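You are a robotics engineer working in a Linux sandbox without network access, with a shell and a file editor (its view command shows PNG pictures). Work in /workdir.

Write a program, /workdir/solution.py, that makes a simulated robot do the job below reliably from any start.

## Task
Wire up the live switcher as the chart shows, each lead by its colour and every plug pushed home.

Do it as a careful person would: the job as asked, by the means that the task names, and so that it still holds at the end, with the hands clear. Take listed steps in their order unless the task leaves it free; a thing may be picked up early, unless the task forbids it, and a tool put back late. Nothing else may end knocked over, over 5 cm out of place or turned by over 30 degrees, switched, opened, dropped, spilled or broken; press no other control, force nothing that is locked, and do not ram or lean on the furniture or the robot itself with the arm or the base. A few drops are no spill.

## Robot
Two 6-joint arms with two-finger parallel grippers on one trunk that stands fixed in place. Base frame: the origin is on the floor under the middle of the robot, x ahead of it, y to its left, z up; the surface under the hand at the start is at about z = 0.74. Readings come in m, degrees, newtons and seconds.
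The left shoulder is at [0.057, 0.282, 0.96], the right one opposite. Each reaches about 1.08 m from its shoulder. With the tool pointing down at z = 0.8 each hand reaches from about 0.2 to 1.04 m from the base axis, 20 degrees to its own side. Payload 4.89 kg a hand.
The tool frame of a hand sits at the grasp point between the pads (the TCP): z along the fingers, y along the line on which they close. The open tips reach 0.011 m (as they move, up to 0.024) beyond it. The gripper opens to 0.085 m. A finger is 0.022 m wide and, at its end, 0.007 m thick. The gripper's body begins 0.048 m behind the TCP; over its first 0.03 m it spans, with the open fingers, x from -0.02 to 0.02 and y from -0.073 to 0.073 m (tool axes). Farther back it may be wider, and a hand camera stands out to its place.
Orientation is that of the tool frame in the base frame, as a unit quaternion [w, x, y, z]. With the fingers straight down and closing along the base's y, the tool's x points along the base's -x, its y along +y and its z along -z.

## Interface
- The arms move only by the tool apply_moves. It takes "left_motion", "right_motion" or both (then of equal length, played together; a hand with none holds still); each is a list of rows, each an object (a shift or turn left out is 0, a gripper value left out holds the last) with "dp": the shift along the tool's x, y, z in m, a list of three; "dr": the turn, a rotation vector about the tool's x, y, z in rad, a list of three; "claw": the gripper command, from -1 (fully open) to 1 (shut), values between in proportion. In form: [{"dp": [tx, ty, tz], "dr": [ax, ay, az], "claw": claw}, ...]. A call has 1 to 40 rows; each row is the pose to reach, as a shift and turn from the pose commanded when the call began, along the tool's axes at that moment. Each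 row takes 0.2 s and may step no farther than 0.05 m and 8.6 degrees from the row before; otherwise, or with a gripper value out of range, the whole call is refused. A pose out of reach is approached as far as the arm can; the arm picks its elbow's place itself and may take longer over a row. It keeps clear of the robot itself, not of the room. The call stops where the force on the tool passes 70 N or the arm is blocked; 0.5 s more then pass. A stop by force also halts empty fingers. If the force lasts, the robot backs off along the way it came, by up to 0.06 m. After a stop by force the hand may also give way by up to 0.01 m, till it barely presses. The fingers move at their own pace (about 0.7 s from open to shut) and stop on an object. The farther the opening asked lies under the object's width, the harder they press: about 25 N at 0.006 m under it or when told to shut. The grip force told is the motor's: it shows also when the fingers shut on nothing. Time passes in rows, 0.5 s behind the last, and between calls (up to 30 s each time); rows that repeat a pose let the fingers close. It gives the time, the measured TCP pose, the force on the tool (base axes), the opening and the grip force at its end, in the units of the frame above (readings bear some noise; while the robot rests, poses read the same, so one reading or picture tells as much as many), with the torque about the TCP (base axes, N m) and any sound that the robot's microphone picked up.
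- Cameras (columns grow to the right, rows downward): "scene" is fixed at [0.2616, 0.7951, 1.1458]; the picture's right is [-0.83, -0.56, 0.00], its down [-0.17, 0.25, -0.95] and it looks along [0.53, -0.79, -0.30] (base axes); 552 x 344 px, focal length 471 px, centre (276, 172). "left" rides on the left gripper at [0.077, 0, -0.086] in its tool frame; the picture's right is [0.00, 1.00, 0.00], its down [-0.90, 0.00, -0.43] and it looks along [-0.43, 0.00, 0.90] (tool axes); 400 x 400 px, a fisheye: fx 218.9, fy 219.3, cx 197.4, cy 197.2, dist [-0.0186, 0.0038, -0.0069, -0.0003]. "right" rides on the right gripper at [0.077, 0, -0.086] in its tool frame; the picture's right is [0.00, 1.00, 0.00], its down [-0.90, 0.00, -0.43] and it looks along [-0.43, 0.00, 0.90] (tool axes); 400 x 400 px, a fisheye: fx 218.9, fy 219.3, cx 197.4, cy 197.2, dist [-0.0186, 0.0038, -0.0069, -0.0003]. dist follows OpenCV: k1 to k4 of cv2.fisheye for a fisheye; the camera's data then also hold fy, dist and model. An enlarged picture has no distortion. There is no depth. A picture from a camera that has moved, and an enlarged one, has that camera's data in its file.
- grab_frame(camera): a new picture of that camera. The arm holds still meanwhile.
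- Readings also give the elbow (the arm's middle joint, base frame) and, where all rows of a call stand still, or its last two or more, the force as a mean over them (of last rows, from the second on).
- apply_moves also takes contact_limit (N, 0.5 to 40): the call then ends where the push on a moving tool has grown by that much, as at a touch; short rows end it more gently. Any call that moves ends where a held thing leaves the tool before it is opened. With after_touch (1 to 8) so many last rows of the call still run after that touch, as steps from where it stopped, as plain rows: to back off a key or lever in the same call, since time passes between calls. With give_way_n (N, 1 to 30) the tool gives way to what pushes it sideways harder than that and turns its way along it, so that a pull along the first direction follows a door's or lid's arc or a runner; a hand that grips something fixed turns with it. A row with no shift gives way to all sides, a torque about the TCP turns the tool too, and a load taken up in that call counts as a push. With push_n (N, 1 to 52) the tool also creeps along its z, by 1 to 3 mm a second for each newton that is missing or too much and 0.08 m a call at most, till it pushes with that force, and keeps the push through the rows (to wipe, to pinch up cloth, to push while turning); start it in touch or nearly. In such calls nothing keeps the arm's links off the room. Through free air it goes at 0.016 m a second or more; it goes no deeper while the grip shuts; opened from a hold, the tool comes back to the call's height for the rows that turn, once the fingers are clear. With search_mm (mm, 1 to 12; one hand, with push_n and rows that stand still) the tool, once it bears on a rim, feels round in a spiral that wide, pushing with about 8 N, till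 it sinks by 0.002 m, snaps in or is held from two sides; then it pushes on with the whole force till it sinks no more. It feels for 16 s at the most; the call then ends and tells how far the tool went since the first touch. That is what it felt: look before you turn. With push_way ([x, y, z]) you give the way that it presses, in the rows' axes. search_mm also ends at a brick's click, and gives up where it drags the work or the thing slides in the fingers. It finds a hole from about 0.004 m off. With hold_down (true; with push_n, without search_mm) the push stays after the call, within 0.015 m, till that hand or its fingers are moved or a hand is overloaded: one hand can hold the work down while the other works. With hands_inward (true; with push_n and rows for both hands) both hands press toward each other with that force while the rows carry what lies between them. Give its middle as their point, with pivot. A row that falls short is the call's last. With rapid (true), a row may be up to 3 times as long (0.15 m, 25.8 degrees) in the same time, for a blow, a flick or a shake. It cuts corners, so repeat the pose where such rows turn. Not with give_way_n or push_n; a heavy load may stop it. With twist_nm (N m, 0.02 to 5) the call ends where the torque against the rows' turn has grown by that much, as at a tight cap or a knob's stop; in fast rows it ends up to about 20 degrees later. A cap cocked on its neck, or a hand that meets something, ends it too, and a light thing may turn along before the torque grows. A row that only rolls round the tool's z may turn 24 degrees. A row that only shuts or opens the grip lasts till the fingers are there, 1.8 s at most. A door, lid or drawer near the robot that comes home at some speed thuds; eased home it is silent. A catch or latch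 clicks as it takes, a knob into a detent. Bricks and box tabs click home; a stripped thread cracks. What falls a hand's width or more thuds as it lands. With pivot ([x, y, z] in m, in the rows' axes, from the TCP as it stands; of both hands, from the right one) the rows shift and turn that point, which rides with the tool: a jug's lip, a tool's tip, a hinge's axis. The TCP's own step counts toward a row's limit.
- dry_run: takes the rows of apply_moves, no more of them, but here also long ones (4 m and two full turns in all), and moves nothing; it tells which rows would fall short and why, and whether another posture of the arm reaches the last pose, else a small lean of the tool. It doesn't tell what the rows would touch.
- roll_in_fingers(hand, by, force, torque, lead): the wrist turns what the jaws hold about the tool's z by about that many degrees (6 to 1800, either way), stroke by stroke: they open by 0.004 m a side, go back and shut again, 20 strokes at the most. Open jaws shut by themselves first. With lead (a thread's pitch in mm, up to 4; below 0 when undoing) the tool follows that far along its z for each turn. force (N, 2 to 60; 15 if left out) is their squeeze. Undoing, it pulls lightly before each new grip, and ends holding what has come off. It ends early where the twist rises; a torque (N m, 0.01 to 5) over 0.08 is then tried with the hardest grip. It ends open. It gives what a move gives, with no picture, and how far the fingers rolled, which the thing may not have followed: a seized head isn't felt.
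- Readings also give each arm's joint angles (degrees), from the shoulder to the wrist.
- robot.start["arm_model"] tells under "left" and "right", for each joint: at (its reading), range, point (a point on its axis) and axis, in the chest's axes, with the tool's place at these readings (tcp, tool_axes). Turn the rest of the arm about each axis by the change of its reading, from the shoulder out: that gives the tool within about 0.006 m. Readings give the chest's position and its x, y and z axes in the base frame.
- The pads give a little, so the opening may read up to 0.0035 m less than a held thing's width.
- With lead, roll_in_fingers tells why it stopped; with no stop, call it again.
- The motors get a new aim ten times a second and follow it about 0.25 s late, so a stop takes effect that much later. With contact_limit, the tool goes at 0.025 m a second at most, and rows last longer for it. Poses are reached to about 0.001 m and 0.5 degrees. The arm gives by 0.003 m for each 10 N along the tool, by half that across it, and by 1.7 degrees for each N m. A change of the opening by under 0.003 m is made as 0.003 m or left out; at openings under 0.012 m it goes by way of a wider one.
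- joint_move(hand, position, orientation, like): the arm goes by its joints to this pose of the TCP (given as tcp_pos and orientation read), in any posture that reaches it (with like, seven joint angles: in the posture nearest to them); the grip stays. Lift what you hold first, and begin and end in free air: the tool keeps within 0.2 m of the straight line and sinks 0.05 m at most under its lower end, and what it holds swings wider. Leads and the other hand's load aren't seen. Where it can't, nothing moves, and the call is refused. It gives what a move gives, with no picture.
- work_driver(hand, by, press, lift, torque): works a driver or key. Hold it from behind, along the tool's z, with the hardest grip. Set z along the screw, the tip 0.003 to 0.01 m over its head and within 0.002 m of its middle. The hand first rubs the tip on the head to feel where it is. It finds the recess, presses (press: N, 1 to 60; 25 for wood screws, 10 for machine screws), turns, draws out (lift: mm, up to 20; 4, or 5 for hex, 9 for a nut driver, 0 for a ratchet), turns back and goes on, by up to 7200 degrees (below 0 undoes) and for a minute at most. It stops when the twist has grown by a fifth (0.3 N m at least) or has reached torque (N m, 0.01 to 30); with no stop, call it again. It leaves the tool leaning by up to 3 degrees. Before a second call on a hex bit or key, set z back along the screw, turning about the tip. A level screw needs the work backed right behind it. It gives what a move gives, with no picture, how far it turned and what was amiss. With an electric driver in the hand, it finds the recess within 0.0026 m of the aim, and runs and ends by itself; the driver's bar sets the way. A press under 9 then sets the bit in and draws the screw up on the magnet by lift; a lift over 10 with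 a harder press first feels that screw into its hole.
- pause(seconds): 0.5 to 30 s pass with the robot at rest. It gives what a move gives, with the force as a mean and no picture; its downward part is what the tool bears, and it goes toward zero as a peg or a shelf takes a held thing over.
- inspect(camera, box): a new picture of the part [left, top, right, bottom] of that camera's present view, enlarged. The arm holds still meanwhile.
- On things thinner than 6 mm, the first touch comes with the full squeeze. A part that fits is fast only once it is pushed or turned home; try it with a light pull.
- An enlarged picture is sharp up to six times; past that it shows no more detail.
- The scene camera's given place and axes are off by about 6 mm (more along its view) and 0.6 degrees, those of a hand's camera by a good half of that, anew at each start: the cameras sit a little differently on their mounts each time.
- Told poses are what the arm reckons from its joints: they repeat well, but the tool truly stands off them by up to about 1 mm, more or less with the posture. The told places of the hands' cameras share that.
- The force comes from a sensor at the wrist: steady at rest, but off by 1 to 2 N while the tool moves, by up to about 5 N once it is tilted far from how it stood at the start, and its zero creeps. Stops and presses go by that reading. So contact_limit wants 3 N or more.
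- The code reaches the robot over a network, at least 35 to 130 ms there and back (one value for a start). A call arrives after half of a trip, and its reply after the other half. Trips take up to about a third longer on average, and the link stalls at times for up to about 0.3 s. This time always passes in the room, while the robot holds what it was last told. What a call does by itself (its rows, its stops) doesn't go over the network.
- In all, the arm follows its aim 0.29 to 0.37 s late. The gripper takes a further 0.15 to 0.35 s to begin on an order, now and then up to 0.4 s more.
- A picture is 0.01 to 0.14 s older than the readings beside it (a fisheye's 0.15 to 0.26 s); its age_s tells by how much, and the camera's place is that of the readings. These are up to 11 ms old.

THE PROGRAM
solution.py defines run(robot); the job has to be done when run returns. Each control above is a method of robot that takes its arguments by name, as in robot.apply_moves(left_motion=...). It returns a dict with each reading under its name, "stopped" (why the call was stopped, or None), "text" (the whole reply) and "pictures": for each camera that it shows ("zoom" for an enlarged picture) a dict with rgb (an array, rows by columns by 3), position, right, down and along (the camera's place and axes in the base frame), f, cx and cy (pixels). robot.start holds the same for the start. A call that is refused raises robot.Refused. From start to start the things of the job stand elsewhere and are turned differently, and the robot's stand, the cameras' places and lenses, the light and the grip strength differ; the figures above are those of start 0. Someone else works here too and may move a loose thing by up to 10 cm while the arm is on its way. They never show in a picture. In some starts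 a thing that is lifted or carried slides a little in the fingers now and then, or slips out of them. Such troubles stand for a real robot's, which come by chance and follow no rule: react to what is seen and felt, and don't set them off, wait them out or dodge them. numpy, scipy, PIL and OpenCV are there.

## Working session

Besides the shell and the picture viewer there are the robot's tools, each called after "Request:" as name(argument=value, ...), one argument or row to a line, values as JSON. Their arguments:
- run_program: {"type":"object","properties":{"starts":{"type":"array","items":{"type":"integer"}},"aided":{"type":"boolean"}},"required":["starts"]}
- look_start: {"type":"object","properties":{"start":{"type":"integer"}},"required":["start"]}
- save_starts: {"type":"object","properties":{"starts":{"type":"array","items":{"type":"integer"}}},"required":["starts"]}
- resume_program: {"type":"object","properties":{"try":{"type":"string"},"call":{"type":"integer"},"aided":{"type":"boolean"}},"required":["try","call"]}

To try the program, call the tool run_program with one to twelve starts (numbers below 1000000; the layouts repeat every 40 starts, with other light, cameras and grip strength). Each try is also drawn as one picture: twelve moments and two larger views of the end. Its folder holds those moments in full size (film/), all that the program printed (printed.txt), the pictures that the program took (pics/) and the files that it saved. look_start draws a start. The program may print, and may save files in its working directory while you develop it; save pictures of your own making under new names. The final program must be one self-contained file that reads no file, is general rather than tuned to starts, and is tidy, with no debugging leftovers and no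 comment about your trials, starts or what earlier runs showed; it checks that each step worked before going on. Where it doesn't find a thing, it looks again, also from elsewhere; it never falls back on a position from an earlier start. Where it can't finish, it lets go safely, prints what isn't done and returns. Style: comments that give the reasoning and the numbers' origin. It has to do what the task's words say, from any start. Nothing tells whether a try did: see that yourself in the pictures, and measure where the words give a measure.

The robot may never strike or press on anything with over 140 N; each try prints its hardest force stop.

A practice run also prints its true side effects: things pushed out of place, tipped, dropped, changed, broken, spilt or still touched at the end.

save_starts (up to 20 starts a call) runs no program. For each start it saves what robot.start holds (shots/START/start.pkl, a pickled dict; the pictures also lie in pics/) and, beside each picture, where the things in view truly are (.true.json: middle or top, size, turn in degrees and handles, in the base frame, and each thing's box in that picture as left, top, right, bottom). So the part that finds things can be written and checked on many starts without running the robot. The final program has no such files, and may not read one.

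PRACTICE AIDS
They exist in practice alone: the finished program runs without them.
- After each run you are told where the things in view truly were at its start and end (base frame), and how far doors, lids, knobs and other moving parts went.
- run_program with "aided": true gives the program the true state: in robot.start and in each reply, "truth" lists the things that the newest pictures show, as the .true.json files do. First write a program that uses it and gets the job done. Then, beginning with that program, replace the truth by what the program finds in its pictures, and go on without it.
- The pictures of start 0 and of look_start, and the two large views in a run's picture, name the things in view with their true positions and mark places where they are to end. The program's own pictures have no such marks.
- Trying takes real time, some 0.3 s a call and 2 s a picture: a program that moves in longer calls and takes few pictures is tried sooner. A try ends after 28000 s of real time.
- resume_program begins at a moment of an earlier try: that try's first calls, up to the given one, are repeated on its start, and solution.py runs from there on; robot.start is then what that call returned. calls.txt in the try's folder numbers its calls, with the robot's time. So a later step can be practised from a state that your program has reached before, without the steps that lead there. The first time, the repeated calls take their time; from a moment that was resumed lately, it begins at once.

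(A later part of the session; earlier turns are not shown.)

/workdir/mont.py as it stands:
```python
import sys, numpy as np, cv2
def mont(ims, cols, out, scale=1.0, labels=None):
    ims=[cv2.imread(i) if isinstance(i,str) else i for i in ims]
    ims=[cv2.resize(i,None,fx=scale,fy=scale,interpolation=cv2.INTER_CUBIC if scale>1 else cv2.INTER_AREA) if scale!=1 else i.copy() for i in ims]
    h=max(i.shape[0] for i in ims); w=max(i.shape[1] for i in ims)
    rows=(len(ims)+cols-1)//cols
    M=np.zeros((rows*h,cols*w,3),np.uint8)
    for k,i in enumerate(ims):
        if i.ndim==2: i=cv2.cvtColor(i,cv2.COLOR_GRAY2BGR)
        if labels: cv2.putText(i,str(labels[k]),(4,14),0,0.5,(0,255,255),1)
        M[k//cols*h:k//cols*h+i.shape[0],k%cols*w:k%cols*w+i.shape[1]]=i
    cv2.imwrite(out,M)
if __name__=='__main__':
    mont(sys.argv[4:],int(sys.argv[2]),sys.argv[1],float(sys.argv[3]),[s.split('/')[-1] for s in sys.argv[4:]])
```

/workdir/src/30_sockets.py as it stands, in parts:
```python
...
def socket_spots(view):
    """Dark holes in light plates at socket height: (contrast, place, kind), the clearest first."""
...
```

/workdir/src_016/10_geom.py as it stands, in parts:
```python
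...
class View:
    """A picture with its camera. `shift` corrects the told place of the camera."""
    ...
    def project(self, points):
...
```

```bash
cd /workdir && sed -n 300,530p src/60_job.py; cat src/40_reading.py
```

```text
        """The stretch of a lying cord nearest to a place that a hand has room for, and the tool's pose there."""
        plugged = [socket.pose.p for socket in self.ends(colour) if socket.plugged]
        for spot in sorted(cord_spots(view, colour), key=lambda spot: np.linalg.norm(spot.p - near)):
            # Near a plugged end the cord hangs in the air.
            if self.on_free_desk(spot.p) and all(np.linalg.norm(spot.p - p) > 0.11 for p in plugged):
                tool = self.plan_hand(spot.p, spot.yaw, 0.02)
                if tool:
                    return spot, tool
        raise Trouble(f"the {colour} cord can't be taken either")

    def free_place(self, view, colour, socket):
        """A place on the desk before a socket with room for the hand and the least of other leads round it."""
        others = other_leads(view, colour)
        patch = grid(np.arange(-0.03, 0.03, 0.001), np.arange(-0.025, 0.025, 0.001), [0.0])

        def cost(offset):
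            place = socket.pose(offset + [-0.085, 0, socket.kind.height / 2 - SOCKET_HEIGHT])
            cramped = not self.plan_grasp(Pose(place), socket.kind)
            return cramped + view.look_up(others, place + patch).mean() + 0.7 * np.linalg.norm(offset), place

        offsets = grid([0, -0.02, -0.04, -0.06], np.arange(-0.045, 0.05, 0.015), [0.0]).reshape(-1, 3)
        return min(map(cost, offsets), key=lambda option: option[0])[1]

    def pull_clear(self, hand, colour, socket, plug):
        """Brings a plug that is hidden or can't be taken to a free place, by its cord."""
        near = plug([-socket.kind.length / 2 - BOOT - 0.013, 0, 0]) if plug else socket.pose.p
        self.loose = [(other, kind) for other, kind in self.loose if other is not plug]
        self.travel(hand, Pose([self.middle[0] - 0.14, near[1], DESK + 0.22], tool_axes(0, LEAN)))
        view = hand.look_around()
        place, (spot, tool) = self.free_place(view, colour, socket), self.cord_hold(view, colour, near)
        self.travel(hand, tool.shifted(0.085 * UP), 0.02)
        spot, tool = self.cord_hold(hand.look(spot.p, 0.06), colour, near)
        hand.go(tool.shifted(0.085 * UP))
        self.pinch(hand, tool, CORD, 0.004)         # the boot may be between the pads
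        # An unseen plug is taken to lie under something, a little farther along the cord.
        plug = Pose(plug.p, turn("z", plug.yaw)) if plug else spot * Pose([0.05, 0, 0])
        # The cord keeps its bend, so the plug goes with the hand as if it were held: over the plugged
        # cords to its place, and turned toward the devices as far as the wrist goes.
        spin = np.clip(spot.yaw - plug.yaw, -MOST_YAW, MOST_YAW) - spot.yaw
        grasped = plug.inverse() * hand.pose
        path = [Pose(plug.p + share * (place - plug.p) + lift * UP, turn("z", plug.yaw + share**2 * spin)) * grasped
                for share, lift in ((0, 0.015), (0.15, 0.06), (0.5, 0.06), (0.8, 0.06), (1, 0.06), (1, 0.008))]
        hand.move(*path, pace=0.01, contact_limit=5)        # a cord that gets taut ends it early
        self.lay_down(hand)

    def let_go(self, hand):
        hand.grip(min(hand.gap + 0.011, FULL_OPENING) if hand.shut else hand.gap)
        hand.move(hand.pose.shifted([-0.015, 0, 0.065]), pace=0.02)

    def lay_down(self, hand):
        """Puts what a hand holds on the desk, away from the devices, and lifts the hand clear."""
        if hand.shut and hand.gap > 0.002 and hand.pose.p[2] > DESK + 0.035:
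            faces = [s.pose.p[0] for s in self.sockets.values() if abs(s.pose.p[1] - hand.pose.p[1]) < 0.12]
            back = max(hand.pose.p[0] + 0.11 - min(faces, default=np.inf), 0)
            hand.move(hand.pose.shifted([-back, 0, 0]), pace=0.01, contact_limit=8)
            down = DESK + TIP_REACH + 0.003 - hand.pose.p[2]
            hand.move(hand.pose.shifted(down * UP), pace=0.005, contact_limit=4)
        if hand.pose.p[2] < DESK + 0.1 or hand.shut:
            self.let_go(hand)

    # ------------------------------------------------------------ plugging in

    def sight(self, hand, colour, socket, grasped):
        """Finds plug and hole in one picture; gives the plug's pose in the tool's frame.

        The hole shows only in the slit between the fingers, so the hand steps aside if it isn't there.
        """
        kind, start = socket.kind, hand.pose
        for aside in (0, 0.006, -0.006):
            if aside:
                hand.carry(start.shifted(aside * socket.pose.R[:, 1]))
            view = hand.look(hand.pose(grasped([0.02, 0, 0])), 0.04)
            held, share = held_plug(view, colour, kind, hand.pose, grasped)
            if share < 0.45 or hand.gap < kind.width - 0.004:
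                raise Trouble(f"the {colour} plug is no longer between the fingers")
            pose, share = fit_socket(view, kind, socket.pose, 0.007 + abs(aside))
            if share > 0.55:
                socket.pose = pose
                return held
        raise SocketMoved(f"the socket {socket.name} isn't where it was")

    def line_up(self, hand, colour, socket, grasped):
        """Sets the plug straight before its hole.

        Gives the tool's pose with the tip in the hole's mouth, and the plug's pose in the tool's frame.
        """
        kind = socket.kind
        for _ in range(3):
            held = self.sight(hand, colour, socket, grasped)
            way, mouth = socket.pose.R[:, 0], socket.pose * Pose([-kind.nose, 0, 0]) * held.inverse()
            if self.room_for(mouth.shifted(kind.tip * way), kind.width) < -0.004:
                raise Trouble(f"the {colour} plug sits so that the hand would meet a device")
            before = mouth.shifted(-0.022 * way)        # from nearer, the plug hides the hole
            distance, angle = gap_between(hand.pose, before)
            if distance < 0.003 and angle < 2.5:
                break
            hand.carry(before)
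        return mouth, held

    def touch(self, hand, mouth, way):
        """Brings the tip against the face; gives how much farther than expected that is."""
        hand.move(mouth.shifted(-0.007 * way), pace=0.005, contact_limit=4)
        hand.move(mouth.shifted(-0.005 * way), contact_limit=4)     # anew from rest, for the last 0.5 mm
        hand.move(mouth.shifted(0.008 * way), pace=0.001, contact_limit=3)
        return (hand.pose.p - mouth.p) @ way - 0.001                # the arm gives by that much till it stops

    def push_home(self, hand, socket, held):
        """Pushes until the latch snaps; a light device first slides back to the rail behind it."""
        way = socket.pose.R[:, 0]
        hand.heard -= {"snap"}
        for force in (20, 26, 32):
            hand.play([{}] * 10, push_n=force, push_way=(hand.pose.R.T @ way).tolist())
            if "snap" in hand.heard:
                socket.plugged = True
                break
        # The plug tells where the face is now, and the rail has squared a device that slid.
        face = hand.pose(held([socket.kind.length / 2 if socket.plugged else socket.kind.nose, 0, 0]))
        slid = (face - socket.pose.p) @ way > 0.006
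        socket.pose = Pose([*face[:2], DESK + SOCKET_HEIGHT], np.eye(3) if slid else socket.pose.R)

    def insert(self, hand, colour, socket, grasped):
        front = socket.pose * Pose([-0.03 - socket.kind.nose, 0, 0]) * grasped.inverse()
        hand.carry(*self.route(hand.pose, front, 0.09))     # the fingertips pass over plugged plugs
        # The hole takes a tip that is 1.5 mm off, so these aims leave no gap between them.
        for aside, up in ((0, 0), (0, -0.002), (0, 0.002), (0.002, 0), (-0.002, 0)):
            mouth, held = self.line_up(hand, colour, socket, grasped)
            way, aim = socket.pose.R[:, 0], mouth.shifted(socket.pose.R @ [0, aside, up])
            farther = self.touch(hand, aim, way)
            socket.pose = socket.pose.shifted(farther * way)
            # The hole is where the line of sight to it, which falls by about 1 in 2, meets the face as felt.
            if abs(farther) > 0.002:
                self.touch(hand, aim.shifted(farther * (way - 0.45 * UP)), way)
            self.push_home(hand, socket, held)
            if socket.plugged:
                return self.let_go(hand)
            hand.move(hand.pose.shifted(-(socket.kind.tip + 0.02) * way), pace=0.004, contact_limit=35)
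        raise Trouble(f"the {colour} plug didn't snap into {socket.name}")

    def plug_next(self):
        pairs = list(self.pair_up(self.survey()))
        self.loose = [(plug, socket.kind) for _, socket, plug in pairs if plug]
        colour, socket, plug = self.choose(pairs)
        hand = self.hand_for(np.mean([pose.p[1] for pose in (socket.pose, plug) if pose]))
        self.tries[socket.name] += 1
        # After two failures with a plug as it lies, it gets a new place.
        if plug and self.plan_grasp(plug, socket.kind) and self.tries[socket.name] % 3:
            self.insert(hand, colour, socket, self.pick(hand, colour, socket.kind, plug))
            print(f"{colour} plug snapped into {socket.name}")
        else:
            self.pull_clear(hand, colour, socket, plug)

    def check(self, colour, socket):
        """Looks whether later work has pulled a plug out, and pushes one that stands proud home again."""
        hand, kind = self.hand_for(socket.pose.p[1]), socket.kind
        seat = socket.pose * Pose([-kind.length / 2, 0, 0])
        for aside in (0.0, 0.04):
            self.travel(hand, gripping(seat([-0.02, aside, 0]), seat.yaw, tips_at=DESK + 0.11), kind.width + PLAY)
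            view = hand.look(seat.p, 0.055)
            plug, share = find_plug(view, colour, kind, seat.p, [seat.yaw])
            if share > 0.5:
                break
        if share <= 0.5:
            socket.plugged = fit_socket(view, kind, socket.pose, 0.012)[1] < 0.6
        elif seat.inverse()(plug.p)[0] < -0.004:
            socket.pose = Pose(socket.pose.p, turn("z", plug.yaw))      # the device may have turned with it
            tool = gripping(plug([-0.002, 0, 0]), plug.yaw, tips_at=seat.p[2] - kind.height / 2)
            hand.carry(tool.shifted(0.05 * UP), tool)
            hand.grip(0)
            self.push_home(hand, socket, hand.pose.inverse() * plug)
            self.let_go(hand)

    # ------------------------------------------------------------ the whole

    def work(self):
        for hand in self.hands:
            self.calibrate(hand)
        self.find_sockets()
        self.read_chart()
        moved = False
        for _ in range(2 * len(self.leads) + MOST_TROUBLES):
            try:
                if moved:
                    self.find_sockets()
                    moved = False
                # A plug pops when it is pulled out.
                if self.unfinished and not any("pop" in hand.heard for hand in self.hands):
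                    self.plug_next()
                    continue
                for colour in self.leads:
                    for socket in self.ends(colour):
                        if socket.plugged:
                            self.check(colour, socket)
                for hand in self.hands:
                    hand.heard.clear()
                if not self.unfinished:
                    break
            except Trouble as trouble:
                print("once more, as", trouble)
                moved |= isinstance(trouble, SocketMoved)
                for hand in self.hands:
                    self.lay_down(hand)
        for hand in self.hands:
            self.travel(hand, self.home(hand))

    def left_undone(self):
        undone = [f"the {colour} lead (its row of the chart wasn't read)" for colour in HUES if colour not in self.leads]
        return undone + [f"the {colour} plug at {name}" for colour, names in self.leads.items() for name in names
                         if not (name in self.sockets and self.sockets[name].plugged)]


def run(robot):
    job = Job(robot)
    try:
        job.work()
    except Trouble as trouble:
        print("giving up, as", trouble)
        for hand in job.hands:
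            with suppress(Trouble):
                job.lay_down(hand)
    undone = job.left_undone()
    print("not done: " + "; ".join(undone) if undone else "done: every plug is home")


# ---------------------------------------------------------------- reading labels and the chart

def line_of_text(ink, width=None):
    """Crops writing (1 on 0) to its extent and scales it to 14 pixels in height."""
    per_row = (ink > 0.5).sum(1)
    runs, _ = ndimage.label(per_row > 0.12 * per_row.max())
    rows = runs == 1 + np.bincount(runs, per_row)[1:].argmax()
    columns = np.flatnonzero((ink[rows] > 0.5).any(0))
    ink = ink[rows, columns[0]:columns[-1] + 1]
    width = width or max(8, round(14 * ink.shape[1] / ink.shape[0]))
    ink = blur(cv2.resize(ink, (width, 14), interpolation=cv2.INTER_AREA), 0.8)
    return (ink - ink.mean()) / (ink.std() + 1e-6)


def unlikeness(seen, phrase):
    """Mean squared difference from the phrase in plain strokes, whose letters may stretch."""
    canvas = np.zeros((70, 45 * len(phrase)), np.uint8)
    cv2.putText(canvas, phrase, (8, 55), cv2.FONT_HERSHEY_SIMPLEX, 1.6, 255, 4, cv2.LINE_AA)
    drawn = line_of_text(canvas.astype(np.float32) / 255, seen.shape[1])
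    costs = np.mean((seen.T[:, None] - drawn.T) ** 2, -1)
    best = np.r_[costs[0, :2], np.full(len(costs) - 2, np.inf)]
    for column in costs[1:]:        # each column seen moves on by one drawn column, or by 0 or 2 at a price
        earlier = np.r_[np.inf, np.inf, best]
        best = column + np.min([earlier[1:-1], earlier[2:] + 0.1, earlier[:-2] + 0.1], 0)
    return best[-2:].min() / len(costs)


def read(patch, phrases):
    """Which of the phrases a patch of one line of print shows, or None."""
    ground = np.median(np.r_[patch[0], patch[-1], patch[:, 0], patch[:, -1]])
    ink = np.abs(patch - ground)
    ink = np.clip(ink / (np.percentile(ink, 95) + 1e-6), 0, 1).astype(np.float32)
    if not (ink > 0.5).any():
        return None
    seen = line_of_text(ink)
    (first, phrase), (second, _) = sorted((unlikeness(seen, phrase), phrase) for phrase in phrases)[:2]
    return phrase if first < 0.7 and second > 1.08 * first else None


def read_label(view, socket):
    """The word between a socket's plate and the top of its device."""
    face = grid([0.0], np.arange(0.0205, -0.0205, -0.0003), np.arange(0.0275, 0.0105, -0.0003))
    return read(view.look_up(view.rgb[..., 1], socket(face)).T, LABELS)


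def sheet(view, pose, half_width, half_height, cell):
    """A picture redrawn as seen from straight before a pose's y-z plane, and each pixel's place."""
    places = pose(grid([0.0], -np.arange(-half_width, half_width, cell),
                       -np.arange(-half_height, half_height, cell)).swapaxes(0, 1))
    return view.look_up(view.rgb, places), places


def paper_tint(rgb, colour):
    paper = cv2.dilate(blur(rgb, 1.5), np.ones((25, 25), np.uint8))
    return tint(rgb, blur(paper, 6) + 1, colour)


def chart_bar(view, board, colour):
    """The middle of the line of this colour that is 0.09 m long and 0.007 m thick."""
    rgb, places = sheet(view, board, 0.28, 0.14, 0.0018)
    lines = cv2.blur(np.minimum(paper_tint(rgb, colour), 4), (51, 3))
    score = lines - np.maximum(np.roll(lines, 6, 0), np.roll(lines, -6, 0))
    return Pose(places.reshape(-1, 3)[score.argmax()], board.R)


def read_box(view, box, colour, phrases):
    """The text inside a frame of this colour (0.15 by 0.04 m), or None if that isn't seen whole."""
    rgb, _ = sheet(view, box, 0.11, 0.045, 0.0006)
    for least in (0.7, 0.45, 0.25):     # blur pales a thin line
        frame = ndimage.binary_dilation(paper_tint(rgb, colour) > least, np.ones((3, 3)))
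        areas, _ = ndimage.label(ndimage.binary_fill_holes(frame) & ~frame)
        sizes = np.bincount(areas.ravel(), minlength=2)[1:]
        if sizes.max() > 9000:          # well over half of a box
            break
    else:
        return None
    pixels = np.argwhere(areas == 1 + sizes.argmax())[:, ::-1]
    corners = [pixels[np.argmax(pixels @ way)] for way in ([-1, -1], [1, -1], [1, 1], [-1, 1])]
    flatten = cv2.getPerspectiveTransform(np.float32(corners), np.float32([[-2, -6], [302, -6], [302, 76], [-2, 76]]))
    return read(cv2.warpPerspective(rgb.mean(2), flatten, (300, 70)), phrases)
```

```bash
cd /workdir && cat dev/log.py dbg.py sm.py sv.py; cat runs/021_start10/log.txt | head -60; ls runs/021_start10/pics | head -60
```

```text
# ---- development logging only
import pickle, time as _time
_run = run
_L = {'views': [], 'T': {}, 'n': 0, 't': 0}
_LOG = open('log.txt', 'w')
def _say(*a): print(f"[{_L['n']} t={_L['t']:.0f}]", *a, file=_LOG, flush=True)
def _f(p): return '(' + ' '.join(f'{x:.4f}' for x in p) + ')'
def _pose(P):
    if P is None: return 'None'
    e = Rotation.from_matrix(P.R).as_euler('ZYX', degrees=True)
    return f"{_f(P.p)} y{e[0]:.1f} p{e[1]:.1f} r{e[2]:.1f}"
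def _truth(name, near):
    c = [t for t in _L.get('last', []) if t['name'] == name]
    if not c: return ''
    t = min(c, key=lambda t: np.linalg.norm(np.array(t['centre']) - near))
    return f"TRUE {t['centre']} y{t['yaw']+90:.0f} tilt{t['tilt']}"
def _keep(tag, view, **k):
    d = dict(view.__dict__); d['rgb'] = d['rgb'].astype(np.uint8); _L['views'].append((tag, _L['n'], d, k))
def run(robot):
    class R:
        start = robot.start; Refused = robot.Refused
        def __getattr__(s, name):
            def call(**k):
                r = getattr(robot, name)(**k); _L['n'] += 1; _L['t'] = r.get('t', _L['t'])
                if 'truth' in r and r.get('pictures'): _L['last'] = r['truth']
                extra = [l for l in r.get('text', '').splitlines() if 'heard' in l or 'felt' in l or 'short' in l or 'left the' in l]
                h = 'left' if 'left_motion' in k else 'right'
                if k.get('contact_limit') == 3: _L['touch'].append((r[h + '_tcp_pos'], bool(r.get('stopped'))))
                if 'push_n' in k or extra or (r.get('stopped') and k.get('contact_limit', 9) > 4):
                    _say('  call', {a: b for a, b in k.items() if 'motion' not in a and a != 'push_way'}, r.get(h + '_tcp_pos'), r.get(h + '_wrist_force'), str(r.get('stopped'))[:110], [e[:160] for e in extra])
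                return r
            return call
    g = globals()
    def wrap(name, after, owner=None):
        f = getattr(owner, name) if owner else g[name]
        def w(*a, **k):
            r = f(*a, **k); after(r, *a, **k); return r
        setattr(owner, name, w) if owner else g.__setitem__(name, w)
    def before(name, fn, owner):
        f = getattr(owner, name)
        def w(*a, **k): fn(*a, **k); return f(*a, **k)
        setattr(owner, name, w)
    names = {HDMI: 'HDMI', USB: 'USB', JACK: 'JACK'}
    def a_lying(r, view, colour, kind, near, yaws=None):
        _keep('check' if yaws else 'lying', view, kind=names[kind], pose=(r[0].p, r[0].R), share=r[1], colour=colour, near=near)
        if yaws: _say(f'  check {colour} {r[1]:.2f}', ((r[0].p - near) * 1000).round(1))
    wrap('find_plug', a_lying)
    def a_held(r, view, colour, kind, tool, expected):
        P = tool * r[0]; _keep('held', view, kind=names[kind], pose=(P.p, P.R), share=r[1], colour=colour, tool=(tool.p, tool.R), expected=(expected.p, expected.R))
        c = P([(kind.tip - BOOT) / 2, 0, 0]); d = expected.inverse() * r[0]
        _say(f'  held {r[1]:.2f} mid', _pose(Pose(c, P.R)), 'chg', (d.p * 1000).round(1), f'{gap_between(expected, r[0])[1]:.0f}deg', _truth(colour + ' plug', c))
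    wrap('held_plug', a_held)
    def a_sock(r, view, kind, guess, within):
        if within > .003: _say(f'  socket {r[1]:.2f}', _f(r[0].p), f'y{r[0].yaw:.1f} chg', ((r[0].p - guess.p) * 1000).round(1))
        _keep('sock' if within > .003 else 'sock0', view, kind=names[kind], pose=(r[0].p, r[0].R), share=r[1])
    wrap('fit_socket', a_sock)
    wrap('cord_spots', lambda r, view, colour: _keep('cord', view, pts=np.array([p.p for p in r]).reshape(-1, 3), colour=colour))
    wrap('calibrate', lambda r, s, h: _say('calib', h.side, (h.camera_shift * 1000).round(1), h.desk_colour.round()), Job)
    wrap('find_sockets', lambda r, s: _say('sockets', '; '.join(f"{n.replace('SWITCHER','sw')} {k.pose.p[0]:.3f} {k.pose.p[1]:.3f} {k.pose.yaw:.0f}" for n, k in s.sockets.items())), Job)
    wrap('survey', lambda r, s: _say('survey', '; '.join(c[0] + ' ' + ', '.join(f"{p.p[0]:.3f} {p.p[1]:.3f} {p.yaw:.0f}" for p in ps) for c, ps in r.items())), Job)
    wrap('choose', lambda r, s, l: _say('CHOOSE', r[0], r[1].name, _pose(r[2])), Job)
    wrap('look_around', lambda r, h: _keep('survey', r, side=h.side), Hand)
    wrap('pinch', lambda r, s, h, tool, *w: _say(f'  pinched {h.side} {(h.pose.p[2]-tool.p[2])*1000:.1f} above, gap {h.gap}', _pose(h.pose)), Job)
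    before('pull_clear', lambda *a: _say('PULL CLEAR'), Job)
    before('touch', lambda s, h, mouth, way: _L.update(touch=[], mouth=mouth, way=way), Job)
    def rel(p): return ((np.array(p) - _L['mouth'].p) @ turn('z', Pose([0,0,0], np.c_[_L['way'], UP, UP]).yaw) * 1000).round(1)
    wrap('touch', lambda r, s, h, mouth, way: _say('  touch', *[f"{rel(p)}{'' if st else ' free'}" for p, st in _L['touch']]), Job)
    wrap('push_home', lambda r, s, h, k, held: _say('  PLUGGED' if k.plugged else '  MISSED', k.name, _f(k.pose.p), rel(h.pose.p), f"{gap_between(h.pose, _L['mouth'])[1]:.1f}deg"), Job)
    def a_box(r, view, middle, colour, phrases):
        _keep('box', view, middle=(middle.p, middle.R), colour=colour, text=r)
        if not r: _say('  box unread', colour, _f(middle.p))
    wrap('read_box', a_box)
    wrap('read_chart', lambda r, s: _say('chart', '; '.join(f'{c} {a} {b}' for c, (a, b) in s.leads.items())), Job)
    _init = Trouble.__init__
    def init(s, *a): _say('TROUBLE', str(a[0])[:200]); _init(s, *a)
    Trouble.__init__ = init
    _p = print
    g['print'] = lambda *a, **k: None if (not k and (str(a[0]).startswith('chart') or 'snapped' in str(a[0]))) else _p(*[str(x)[:130] if not k else x for x in a], **k)
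    try: _run(R())
    finally:
        pickle.dump(_L['views'], open('views.pkl', 'wb')); _say('cpu', round(_time.process_time()))
import glob
for f in sorted(glob.glob('src/[0-4]*.py')): exec(open(f).read())
from mont import mont
def draw(v,outline,pose,col=(255,0,255),im=None):
    im=np.ascontiguousarray(v.rgb[...,::-1].astype(np.uint8)) if im is None else im
    p,n=outline(v,pose); q=v.project(pose(p))
    for a,b in zip(q,n):
        cv2.line(im,tuple(np.round(a*16).astype(int)),tuple(np.round((a+2*b)*16).astype(int)),col,1,cv2.LINE_AA,4)
    return im
KIND={'yellow':HDMI,'blue':HDMI,'green':JACK,'orange':USB}
def mk(d):
    v=View.__new__(View); v.__dict__.update(d); v.rgb=v.rgb.astype(np.float32); return v
def show(v): return v.rgb[::-1,::-1,::-1].astype(np.uint8).copy()
# sm.py RUN -> short summary per start
import sys,glob,re
for d in sorted(glob.glob(f'runs/{sys.argv[1]}_*'),key=lambda d:int(d.split('start')[1])):
    try: L=open(d+'/log.txt').read().splitlines()
    except Exception: print(d,'no log'); continue
    print('==',d.split('/')[1],'plugged',sum('PLUGGED' in l for l in L),'missed',sum('MISSED' in l for l in L),'pull',sum('PULL' in l for l in L),L[-1])
    if len(sys.argv)>2:
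        for l in L:
            if re.search(sys.argv[2],l): print('  ',l[:170])
# sv.py RUNDIR tag [from to] -> v/a.png
from dbg import *
import sys,pickle
V=pickle.load(open(f'runs/{sys.argv[1]}/views.pkl','rb')); tags=sys.argv[2].split(',')
lo,hi=(int(sys.argv[3]),int(sys.argv[4])) if len(sys.argv)>3 else (0,9999)
K={'HDMI':HDMI,'USB':USB,'JACK':JACK}; ims=[];L=[]
for t,n,d,k in V:
    if t in tags and lo<=n<=hi:
        v=mk(d); im=np.ascontiguousarray(v.rgb[...,::-1].astype(np.uint8))
        if 'pose' in k: im=draw(v,(hole_outline if t.startswith('sock') else plug_outline)(K[k['kind']]),Pose(*k['pose']))
        if 'pts' in k:
            for q in v.project(k['pts']): cv2.circle(im,tuple(np.round(q).astype(int)),1,(255,0,255),-1)
        ims.append(im[::-1,::-1].copy()); L.append(f"{n} {k.get('share',0):.2f}")
n=len(ims); cols=4 if n<=12 else 6
mont(ims[:30],cols,'v/a.png',1.0 if n<=12 else .68,L); print(n)
[2 t=3] calib left [ 4.4 -1.6 -1.6] [149. 162. 165.]
[5 t=6] calib right [-2.8  0.6 -1.2] [151. 167. 185.]
[69 t=86] sockets sw CAM 1 0.845 0.002 -0; sw PHONES 0.845 0.043 -1; sw MIC 0.846 0.085 -1; MICROPHONE OUT 0.838 0.184 -4; CAMERA OUT 0.845 0.315 -0; sw OUT 0.852 -0.082 0; RECORDER USB 0.819 -0.217 -1; sw USB 0.853 -0.123 0; MONITOR IN 0.852 -0.369 0
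[80 t=92] chart yellow CAMERA OUT SWITCHER CAM 2; orange RECORDER USB SWITCHER USB; green MICROPHONE OUT SWITCHER MIC; blue MONITOR IN SWITCHER OUT
[92 t=106] survey y 0.763 0.042 -10; o 0.799 -0.036 -20, 0.734 -0.233 -19; g 0.740 0.100 10, 0.705 0.307 9; b 0.765 -0.083 -1, 0.751 -0.472 -1
[92 t=106] CHOOSE orange SWITCHER USB (0.7985 -0.0356 0.7440) y-19.8 p0.9 r5.0
[100 t=129]   pinched right 1.4 above, gap 0.0168 (0.7965 -0.0339 0.7667) y160.8 p15.2 r-180.0
[103 t=141]   held 0.89 mid (0.7972 -0.1237 0.7807) y0.6 p-0.1 r0.0 chg [-0.9  0.1  0.6] 0deg TRUE [0.796, -0.124, 0.781] y1 tilt90
[103 t=141]   socket 0.98 (0.8506 -0.1250 0.7800) y0.5 chg [-2.  -1.5  0. ]
[106 t=143]   held 0.92 mid (0.8030 -0.1252 0.7799) y0.6 p-0.1 r0.1 chg [-1.   0.1  0.7] 0deg TRUE [0.802, -0.126, 0.78] y1 tilt90
[106 t=143]   socket 1.00 (0.8510 -0.1249 0.7800) y0.5 chg [ 0.4  0.1 -0. ]
[109 t=149]   touch [-0.5  0.1 -0.2]
[110 t=152]   call {'push_n': 20} [0.8293, -0.1256, 0.802] [-14.9, -3.0, 2.3] None ['heard: snap']
[110 t=152]   PLUGGED SWITCHER USB (0.8516 -0.1254 0.7800) [ 9.8 -0.5  0.1] 0.8deg
[132 t=176] survey y 0.762 0.042 -12; o 0.722 -0.322 -23; g 0.740 0.100 10, 0.705 0.307 9; b 0.782 -0.219 -33, 0.754 -0.478 28
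[132 t=176] CHOOSE green SWITCHER MIC (0.7399 0.1001 0.7459) y9.6 p-0.1 r-0.0
[139 t=192]   pinched left 1.4 above, gap 0.0139 (0.7346 0.0991 0.7667) y-170.6 p15.0 r-179.9
[141 t=198]   held 0.98 mid (0.7794 0.0858 0.7806) y-0.3 p-0.3 r-0.1 chg [-0.3  0.   0.9] 0deg TRUE [0.78, 0.086, 0.781] y0 tilt89
[141 t=198]   socket 0.91 (0.8471 0.0839 0.7800) y-0.5 chg [ 1.3 -0.9 -0. ]
[144 t=200]   held 0.95 mid (0.7887 0.0840 0.7800) y-0.8 p-0.1 r0.3 chg [-0.4  0.   0.9] 0deg TRUE [0.789, 0.084, 0.78] y0 tilt89
[144 t=200]   socket 1.00 (0.8473 0.0839 0.7800) y-0.5 chg [ 0.2  0.  -0. ]
[147 t=208]   touch [ 4.1  0.1 -0.4]
[150 t=213]   touch [-0.1  0.4  0.3]
[151 t=216]   call {'push_n': 20} [0.8169, 0.0838, 0.7991] [-14.0, 2.8, 5.6] None []
[152 t=219]   call {'push_n': 26} [0.8294, 0.0842, 0.799] [-13.9, 3.1, 6.1] None ['heard: snap']
[152 t=219]   PLUGGED SWITCHER MIC (0.8520 0.0842 0.7800) [30.8  0.1  0.5] 0.6deg
[165 t=231] survey y 0.762 0.042 -10; o 0.722 -0.322 -23; g 0.710 0.306 39; b 0.783 -0.219 -33, 0.754 -0.478 29
[165 t=231] CHOOSE blue SWITCHER OUT (0.7825 -0.2191 0.7458) y-32.7 p2.8 r-1.8
[172 t=250]   pinched right 1.2 above, gap 0.0201 (0.7752 -0.2178 0.7665) y150.2 p15.0 r-179.9
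[175 t=263]   held 0.92 mid (0.7957 -0.0822 0.7824) y-0.0 p7.8 r-0.1 chg [-1.5  0.1  2.1] 8deg TRUE [0.795, -0.082, 0.782] y0 tilt82
[175 t=263]   socket 1.00 (0.8518 -0.0830 0.7800) y0.0 chg [-0.6 -0.9 -0. ]
[177 t=266]   held 0.97 mid (0.8038 -0.0829 0.7796) y0.3 p0.5 r0.1 chg [-1.4 -0.   2.1] 8deg TRUE [0.803, -0.083, 0.779] y0 tilt90
[177 t=266]   socket 1.00 (0.8518 -0.0830 0.7800) y0.0 chg [-0. -0. -0.]
[180 t=273]   touch [ 0.7 -0.3  0. ]
[181 t=276]   call {'push_n': 20} [0.8272, -0.0828, 0.7974] [-16.5, -2.0, 4.3] None ['heard: snap']
[181 t=276]   PLUGGED SWITCHER OUT (0.8512 -0.0829 0.7800) [8.5 0.1 0.3] 0.5deg
[194 t=287] survey y 0.763 0.042 -11; o 0.723 -0.334 -29; g 0.710 0.306 39; b 0.754 -0.476 -7
[194 t=287] CHOOSE yellow CAMERA OUT (0.7628 0.0417 0.7441) y-11.0 p0.7 r2.9
[200 t=306]   pinched left 1.1 above, gap 0.0201 (0.7580 0.0434 0.7664) y169.2 p15.0 r180.0
[203 t=325]   held 0.91 mid (0.7892 0.3152 0.7811) y-0.9 p-0.5 r-0.3 chg [-0.4  0.1  1.1] 0deg TRUE [0.789, 0.315, 0.782] y-1 tilt91
[203 t=325]   socket 0.98 (0.8474 0.3140 0.7800) y-0.5 chg [ 2.2 -1.  -0. ]
[206 t=327]   held 0.99 mid (0.7996 0.3142 0.7798) y-0.4 p-0.1 r0.2 chg [-0.5  0.1  1.2] 0deg TRUE [0.8, 0.315, 0.78] y0 tilt91
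[206 t=327]   socket 0.90 (0.8476 0.3140 0.7800) y-0.5 chg [ 0.2  0.  -0. ]
[209 t=335]   touch [ 4.1  0.1 -0.6]
[212 t=340]   touch [-1.2  0.1  0.1]
[213 t=343]   call {'push_n': 20} [0.8278, 0.3142, 0.8002] [-17.8, 1.9, 7.1] None ['heard: snap']
[213 t=343]   PLUGGED CAMERA OUT (0.8502 0.3141 0.7800) [8.8 0.1 1.2] 0.8deg
[223 t=354] survey o 0.723 -0.334 -29; g 0.710 0.306 39; b 0.754 -0.476 -7
[223 t=354] CHOOSE orange RECORDER USB (0.7232 -0.3336 0.7447) y-29.3 p0.8 r0.8
[229 t=372]   pinched right 1.7 above, gap 0.0172 (0.7164 -0.3307 0.7670) y150.4 p15.1 r-179.9
[232 t=382]   held 0.88 mid (0.7621 -0.2160 0.7812) y-1.0 p-0.8 r0.3 chg [-1.   0.   1.3] 1deg TRUE [0.761, -0.216, 0.781] y-1 tilt91
[232 t=382]   socket 1.00 (0.8169 -0.2156 0.7800) y-1.0 chg [-1.7  1.  -0. ]
[235 t=384]   held 0.86 mid (0.7689 -0.2151 0.7800) y-1.0 p-0.0 r-0.2 chg [-1.2  0.   1.5] 1deg TRUE [0.768, -0.215, 0.779] y-1 tilt90
[235 t=384]   socket 1.00 (0.8169 -0.2160 0.7800) y-1.0 chg [ 0.  -0.4  0. ]
[238 t=391]   touch [-1.  -0.2  0.6]
[239 t=394]   call {'push_n': 20} [0.7963, -0.2156, 0.8016] [-13.6, -1.4, 4.7] None ['heard: snap']
[239 t=394]   PLUGGED RECORDER USB (0.8185 -0.2160 0.7800) [10.7  0.   0.4] 0.5deg
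[250 t=405] survey g 0.710 0.306 39; b 0.755 -0.476 -8
[250 t=405] CHOOSE green MICROPHONE OUT (0.7101 0.3057 0.7458) y39.2 p0.2 r-0.0
[257 t=422]   pinched left 1.5 above, gap 0.0135 (0.7053 0.3009 0.7668) y-140.8 p14.9 r179.8
000_left.json
000_left.png
000_right.json
000_right.png
000_scene.json
000_scene.png
002_zoom.json
002_zoom.png
005_zoom.json
005_zoom.png
006_zoom.json
006_zoom.png
008_zoom.json
008_zoom.png
009_zoom.json
009_zoom.png
010_zoom.json
010_zoom.png
011_zoom.json
011_zoom.png
013_zoom.json
013_zoom.png
014_zoom.json
014_zoom.png
015_zoom.json
015_zoom.png
017_zoom.json
017_zoom.png
018_zoom.json
018_zoom.png
020_zoom.json
020_zoom.png
022_zoom.json
022_zoom.png
023_zoom.json
023_zoom.png
024_zoom.json
024_zoom.png
025_zoom.json
025_zoom.png
027_zoom.json
027_zoom.png
028_zoom.json
028_zoom.png
030_zoom.json
030_zoom.png
031_zoom.json
031_zoom.png
032_zoom.json
032_zoom.png
035_zoom.json
035_zoom.png
036_zoom.json
036_zoom.png
037_zoom.json
037_zoom.png
040_zoom.json
040_zoom.png
041_zoom.json
041_zoom.png
```

```bash
cd /workdir && cat runs/021_start10/pics/006_zoom.json; head -30 runs/021_start10/calls.txt | cut -c1-200; cat > t20.py <<'E'
from dbg import *
import json,sys
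from PIL import Image
def load(f):
    d=json.load(open(f.replace('.png','.json'))); d['rgb']=np.array(Image.open(f).convert('RGB')); return d
run=sys.argv[1]
ims=[];L=[]
for f in sorted(glob.glob(f'runs/{run}/pics/0[0-6]*_zoom.png')):
    d=load(f)
    if 'f' not in d: d={**d,**d.get('camera',{})}
    v=View(d)
    if v.focal[0]>700: continue
    sp=socket_spots(v)
    print(f[-12:],v.focal[0].round(),v.place.round(3),[(round(c,2),*p[:2].round(3).tolist(),'J' if k.round else 'H') for c,p,k in sp[:14]])
    im=np.ascontiguousarray(v.rgb[...,::-1].astype(np.uint8))
    for c,p,k in sp: cv2.circle(im,tuple(np.round(v.project(p)).astype(int)),2,(255,0,255),-1)
    ims.append(im[::-1,::-1].copy());L.append(f[-12:])
mont(ims[:12],4,'v/a.png',1.0,L)
E
python3 t20.py 021_start10
```

```text
{"position": [0.5632, -0.2491, 0.9466], "right": [0.0011, 1.0, 0.0005], "down": [0.9026, -0.0012, 0.4304], "along": [0.4304, -0.0001, -0.9026], "f": 294.5, "cx": 203.3, "cy": 72.5, "age_s": 0.203}1 2.6 s apply_moves
2 2.7 s inspect
3 5.6 s apply_moves
4 5.7 s inspect
5 5.9 s inspect
6 9.6 s apply_moves
7 9.7 s inspect
8 9.9 s inspect
9 10.4 s inspect
10 10.6 s inspect
11 10.9 s inspect
12 11.3 s inspect
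13 11.6 s inspect
14 15.5 s apply_moves
15 15.6 s inspect
16 15.8 s inspect
17 16.3 s inspect
18 19.8 s apply_moves
19 19.9 s inspect
20 20.1 s inspect
21 20.6 s inspect
22 20.8 s inspect
23 21.1 s inspect
24 21.4 s inspect
25 25.4 s apply_moves
26 25.5 s inspect
27 25.7 s inspect
28 26.2 s inspect
29 30.7 s apply_moves
30 30.9 s inspect
002_zoom.png 293.0 [0.564 0.25  0.946] [(np.float32(0.94), 0.839, 0.188, 'J'), (np.float32(0.66), 0.846, 0.314, 'H')]
005_zoom.png 294.0 [ 0.563 -0.249  0.947] [(np.float32(0.6), 0.813, -0.216, 'H'), (np.float32(0.44), 0.718, -0.243, 'J')]
006_zoom.png 294.0 [ 0.563 -0.249  0.947] [(np.float32(0.6), 0.813, -0.216, 'H'), (np.float32(0.45), 0.718, -0.243, 'J')]
008_zoom.png 247.0 [0.568 0.119 0.941] [(np.float32(0.79), 0.853, 0.086, 'J'), (np.float32(0.74), 0.853, 0.002, 'H'), (np.float32(0.72), 0.853, 0.044, 'J'), (np.float32(0.69), 0.846, 0.187, 'J'), (np.float32(0.19), 0.751, 0.002, 'J'), (np.float32(0.15), 0.72, 0.054, 'J')]
009_zoom.png 247.0 [0.568 0.119 0.941] [(np.float32(0.79), 0.853, 0.086, 'J'), (np.float32(0.74), 0.853, 0.044, 'J'), (np.float32(0.72), 0.846, 0.187, 'J'), (np.float32(0.69), 0.852, 0.002, 'H'), (np.float32(0.2), 0.751, 0.002, 'J'), (np.float32(0.17), 0.72, 0.054, 'J')]
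017_zoom.png 247.0 [0.567 0.38  0.94 ] [(np.float32(0.7), 0.853, 0.317, 'H'), (np.float32(0.18), 1.048, 0.331, 'H')]
018_zoom.png 247.0 [0.567 0.38  0.94 ] [(np.float32(0.7), 0.853, 0.317, 'H'), (np.float32(0.2), 1.048, 0.331, 'H'), (np.float32(0.15), 0.931, 0.319, 'H')]
022_zoom.png 244.0 [ 0.566 -0.12   0.941] [(np.float32(0.85), 0.847, -0.084, 'H'), (np.float32(0.79), 0.847, 0.0, 'H'), (np.float32(0.77), 0.847, -0.042, 'H'), (np.float32(0.5), 0.813, -0.215, 'H'), (np.float32(0.45), 0.847, -0.125, 'H'), (np.float32(0.19), 0.718, -0.094, 'J')]
023_zoom.png 244.0 [ 0.566 -0.12   0.941] [(np.float32(0.86), 0.847, -0.084, 'H'), (np.float32(0.8), 0.847, 0.0, 'H'), (np.float32(0.78), 0.847, -0.042, 'H'), (np.float32(0.51), 0.813, -0.215, 'H'), (np.float32(0.46), 0.847, -0.125, 'H'), (np.float32(0.18), 0.72, -0.094, 'J')]
030_zoom.png 244.0 [ 0.567 -0.379  0.94 ] [(np.float32(0.65), 0.846, -0.369, 'H'), (np.float32(0.25), 0.885, -0.368, 'H'), (np.float32(0.17), 0.926, -0.397, 'H')]
031_zoom.png 244.0 [ 0.567 -0.379  0.94 ] [(np.float32(0.66), 0.846, -0.369, 'H'), (np.float32(0.26), 0.884, -0.368, 'H'), (np.float32(0.16), 0.926, -0.397, 'H')]
035_zoom.png 246.0 [0.587 0.    0.942] [(np.float32(0.84), 0.854, 0.044, 'J'), (np.float32(0.79), 0.853, -0.082, 'H'), (np.float32(0.77), 0.854, 0.002, 'H'), (np.float32(0.76), 0.854, 0.086, 'J'), (np.float32(0.75), 0.853, -0.04, 'H'), (np.float32(0.51), 0.853, -0.124, 'H'), (np.float32(0.2), 0.752, -0.028, 'J'), (np.float32(0.18), 0.727, -0.062, 'J')]
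036_zoom.png 246.0 [0.587 0.    0.942] [(np.float32(0.83), 0.854, 0.044, 'J'), (np.float32(0.83), 0.854, 0.002, 'H'), (np.float32(0.8), 0.853, -0.082, 'H'), (np.float32(0.77), 0.854, 0.086, 'J'), (np.float32(0.73), 0.853, -0.04, 'H'), (np.float32(0.51), 0.853, -0.124, 'H'), (np.float32(0.24), 0.752, -0.028, 'J'), (np.float32(0.19), 0.727, -0.062, 'J')]
040_zoom.png 248.0 [0.587 0.25  0.942] [(np.float32(0.76), 0.854, 0.316, 'H'), (np.float32(0.66), 0.845, 0.186, 'J')]
041_zoom.png 248.0 [0.587 0.25  0.942] [(np.float32(0.79), 0.854, 0.316, 'H'), (np.float32(0.67), 0.845, 0.187, 'J')]
044_zoom.png 246.0 [0.587 0.5   0.941] []
045_zoom.png 246.0 [0.587 0.5   0.941] []
048_zoom.png 244.0 [0.586 0.    0.941] [(np.float32(0.8), 0.847, 0.001, 'H'), (np.float32(0.8), 0.847, -0.082, 'H'), (np.float32(0.78), 0.847, 0.084, 'J'), (np.float32(0.74), 0.847, 0.043, 'J'), (np.float32(0.72), 0.847, -0.04, 'H'), (np.float32(0.4), 0.847, -0.124, 'H')]
049_zoom.png 244.0 [0.586 0.    0.941] [(np.float32(0.82), 0.847, 0.001, 'H'), (np.float32(0.81), 0.847, 0.084, 'J'), (np.float32(0.78), 0.847, -0.082, 'H'), (np.float32(0.75), 0.847, -0.04, 'H'), (np.float32(0.75), 0.847, 0.043, 'J'), (np.float32(0.41), 0.849, -0.124, 'H')]
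052_zoom.png 244.0 [ 0.585 -0.249  0.941] [(np.float32(0.73), 0.846, -0.368, 'H'), (np.float32(0.56), 0.846, -0.126, 'H'), (np.float32(0.55), 0.814, -0.216, 'H'), (np.float32(0.28), 0.883, -0.385, 'H'), (np.float32(0.22), 0.923, -0.365, 'H')]
053_zoom.png 244.0 [ 0.585 -0.249  0.941] [(np.float32(0.71), 0.846, -0.368, 'H'), (np.float32(0.55), 0.814, -0.216, 'H'), (np.float32(0.55), 0.846, -0.126, 'H'), (np.float32(0.28), 0.883, -0.385, 'H'), (np.float32(0.21), 0.923, -0.365, 'H')]
056_zoom.png 244.0 [ 0.587 -0.499  0.942] [(np.float32(0.72), 0.847, -0.371, 'H'), (np.float32(0.25), 0.883, -0.354, 'H'), (np.float32(0.16), 0.922, -0.374, 'H')]
057_zoom.png 244.0 [ 0.587 -0.499  0.942] [(np.float32(0.73), 0.847, -0.371, 'H'), (np.float32(0.23), 0.883, -0.354, 'H'), (np.float32(0.15), 0.922, -0.374, 'H'), (np.float32(0.15), 0.737, -0.478, 'J')]
060_zoom.png 245.0 [0.488 0.06  0.942] [(np.float32(0.63), 0.851, -0.081, 'H'), (np.float32(0.63), 0.853, 0.044, 'J'), (np.float32(0.61), 0.854, 0.086, 'J'), (np.float32(0.57), 0.847, 0.187, 'J'), (np.float32(0.56), 0.851, -0.039, 'H'), (np.float32(0.55), 0.853, 0.003, 'H'), (np.float32(0.26), 0.734, -0.017, 'J'), (np.float32(0.24), 0.706, 0.044, 'J')]
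061_zoom.png 245.0 [0.488 0.06  0.942] [(np.float32(0.61), 0.851, -0.081, 'H'), (np.float32(0.61), 0.854, 0.086, 'J'), (np.float32(0.6), 0.853, 0.044, 'J'), (np.float32(0.58), 0.853, 0.003, 'H'), (np.float32(0.57), 0.847, 0.187, 'J'), (np.float32(0.55), 0.853, -0.04, 'H'), (np.float32(0.26), 0.734, -0.017, 'J'), (np.float32(0.22), 0.706, 0.044, 'J')]
063_zoom.png 247.0 [0.487 0.31  0.942] [(np.float32(0.61), 0.843, 0.187, 'J'), (np.float32(0.6), 0.852, 0.316, 'H')]
064_zoom.png 247.0 [0.487 0.31  0.942] [(np.float32(0.62), 0.852, 0.316, 'H'), (np.float32(0.61), 0.843, 0.187, 'J')]
067_zoom.png 246.0 [0.486 0.56  0.941] [(np.float32(0.16), 0.762, 0.447, 'J')]
068_zoom.png 246.0 [0.486 0.56  0.941] []
```

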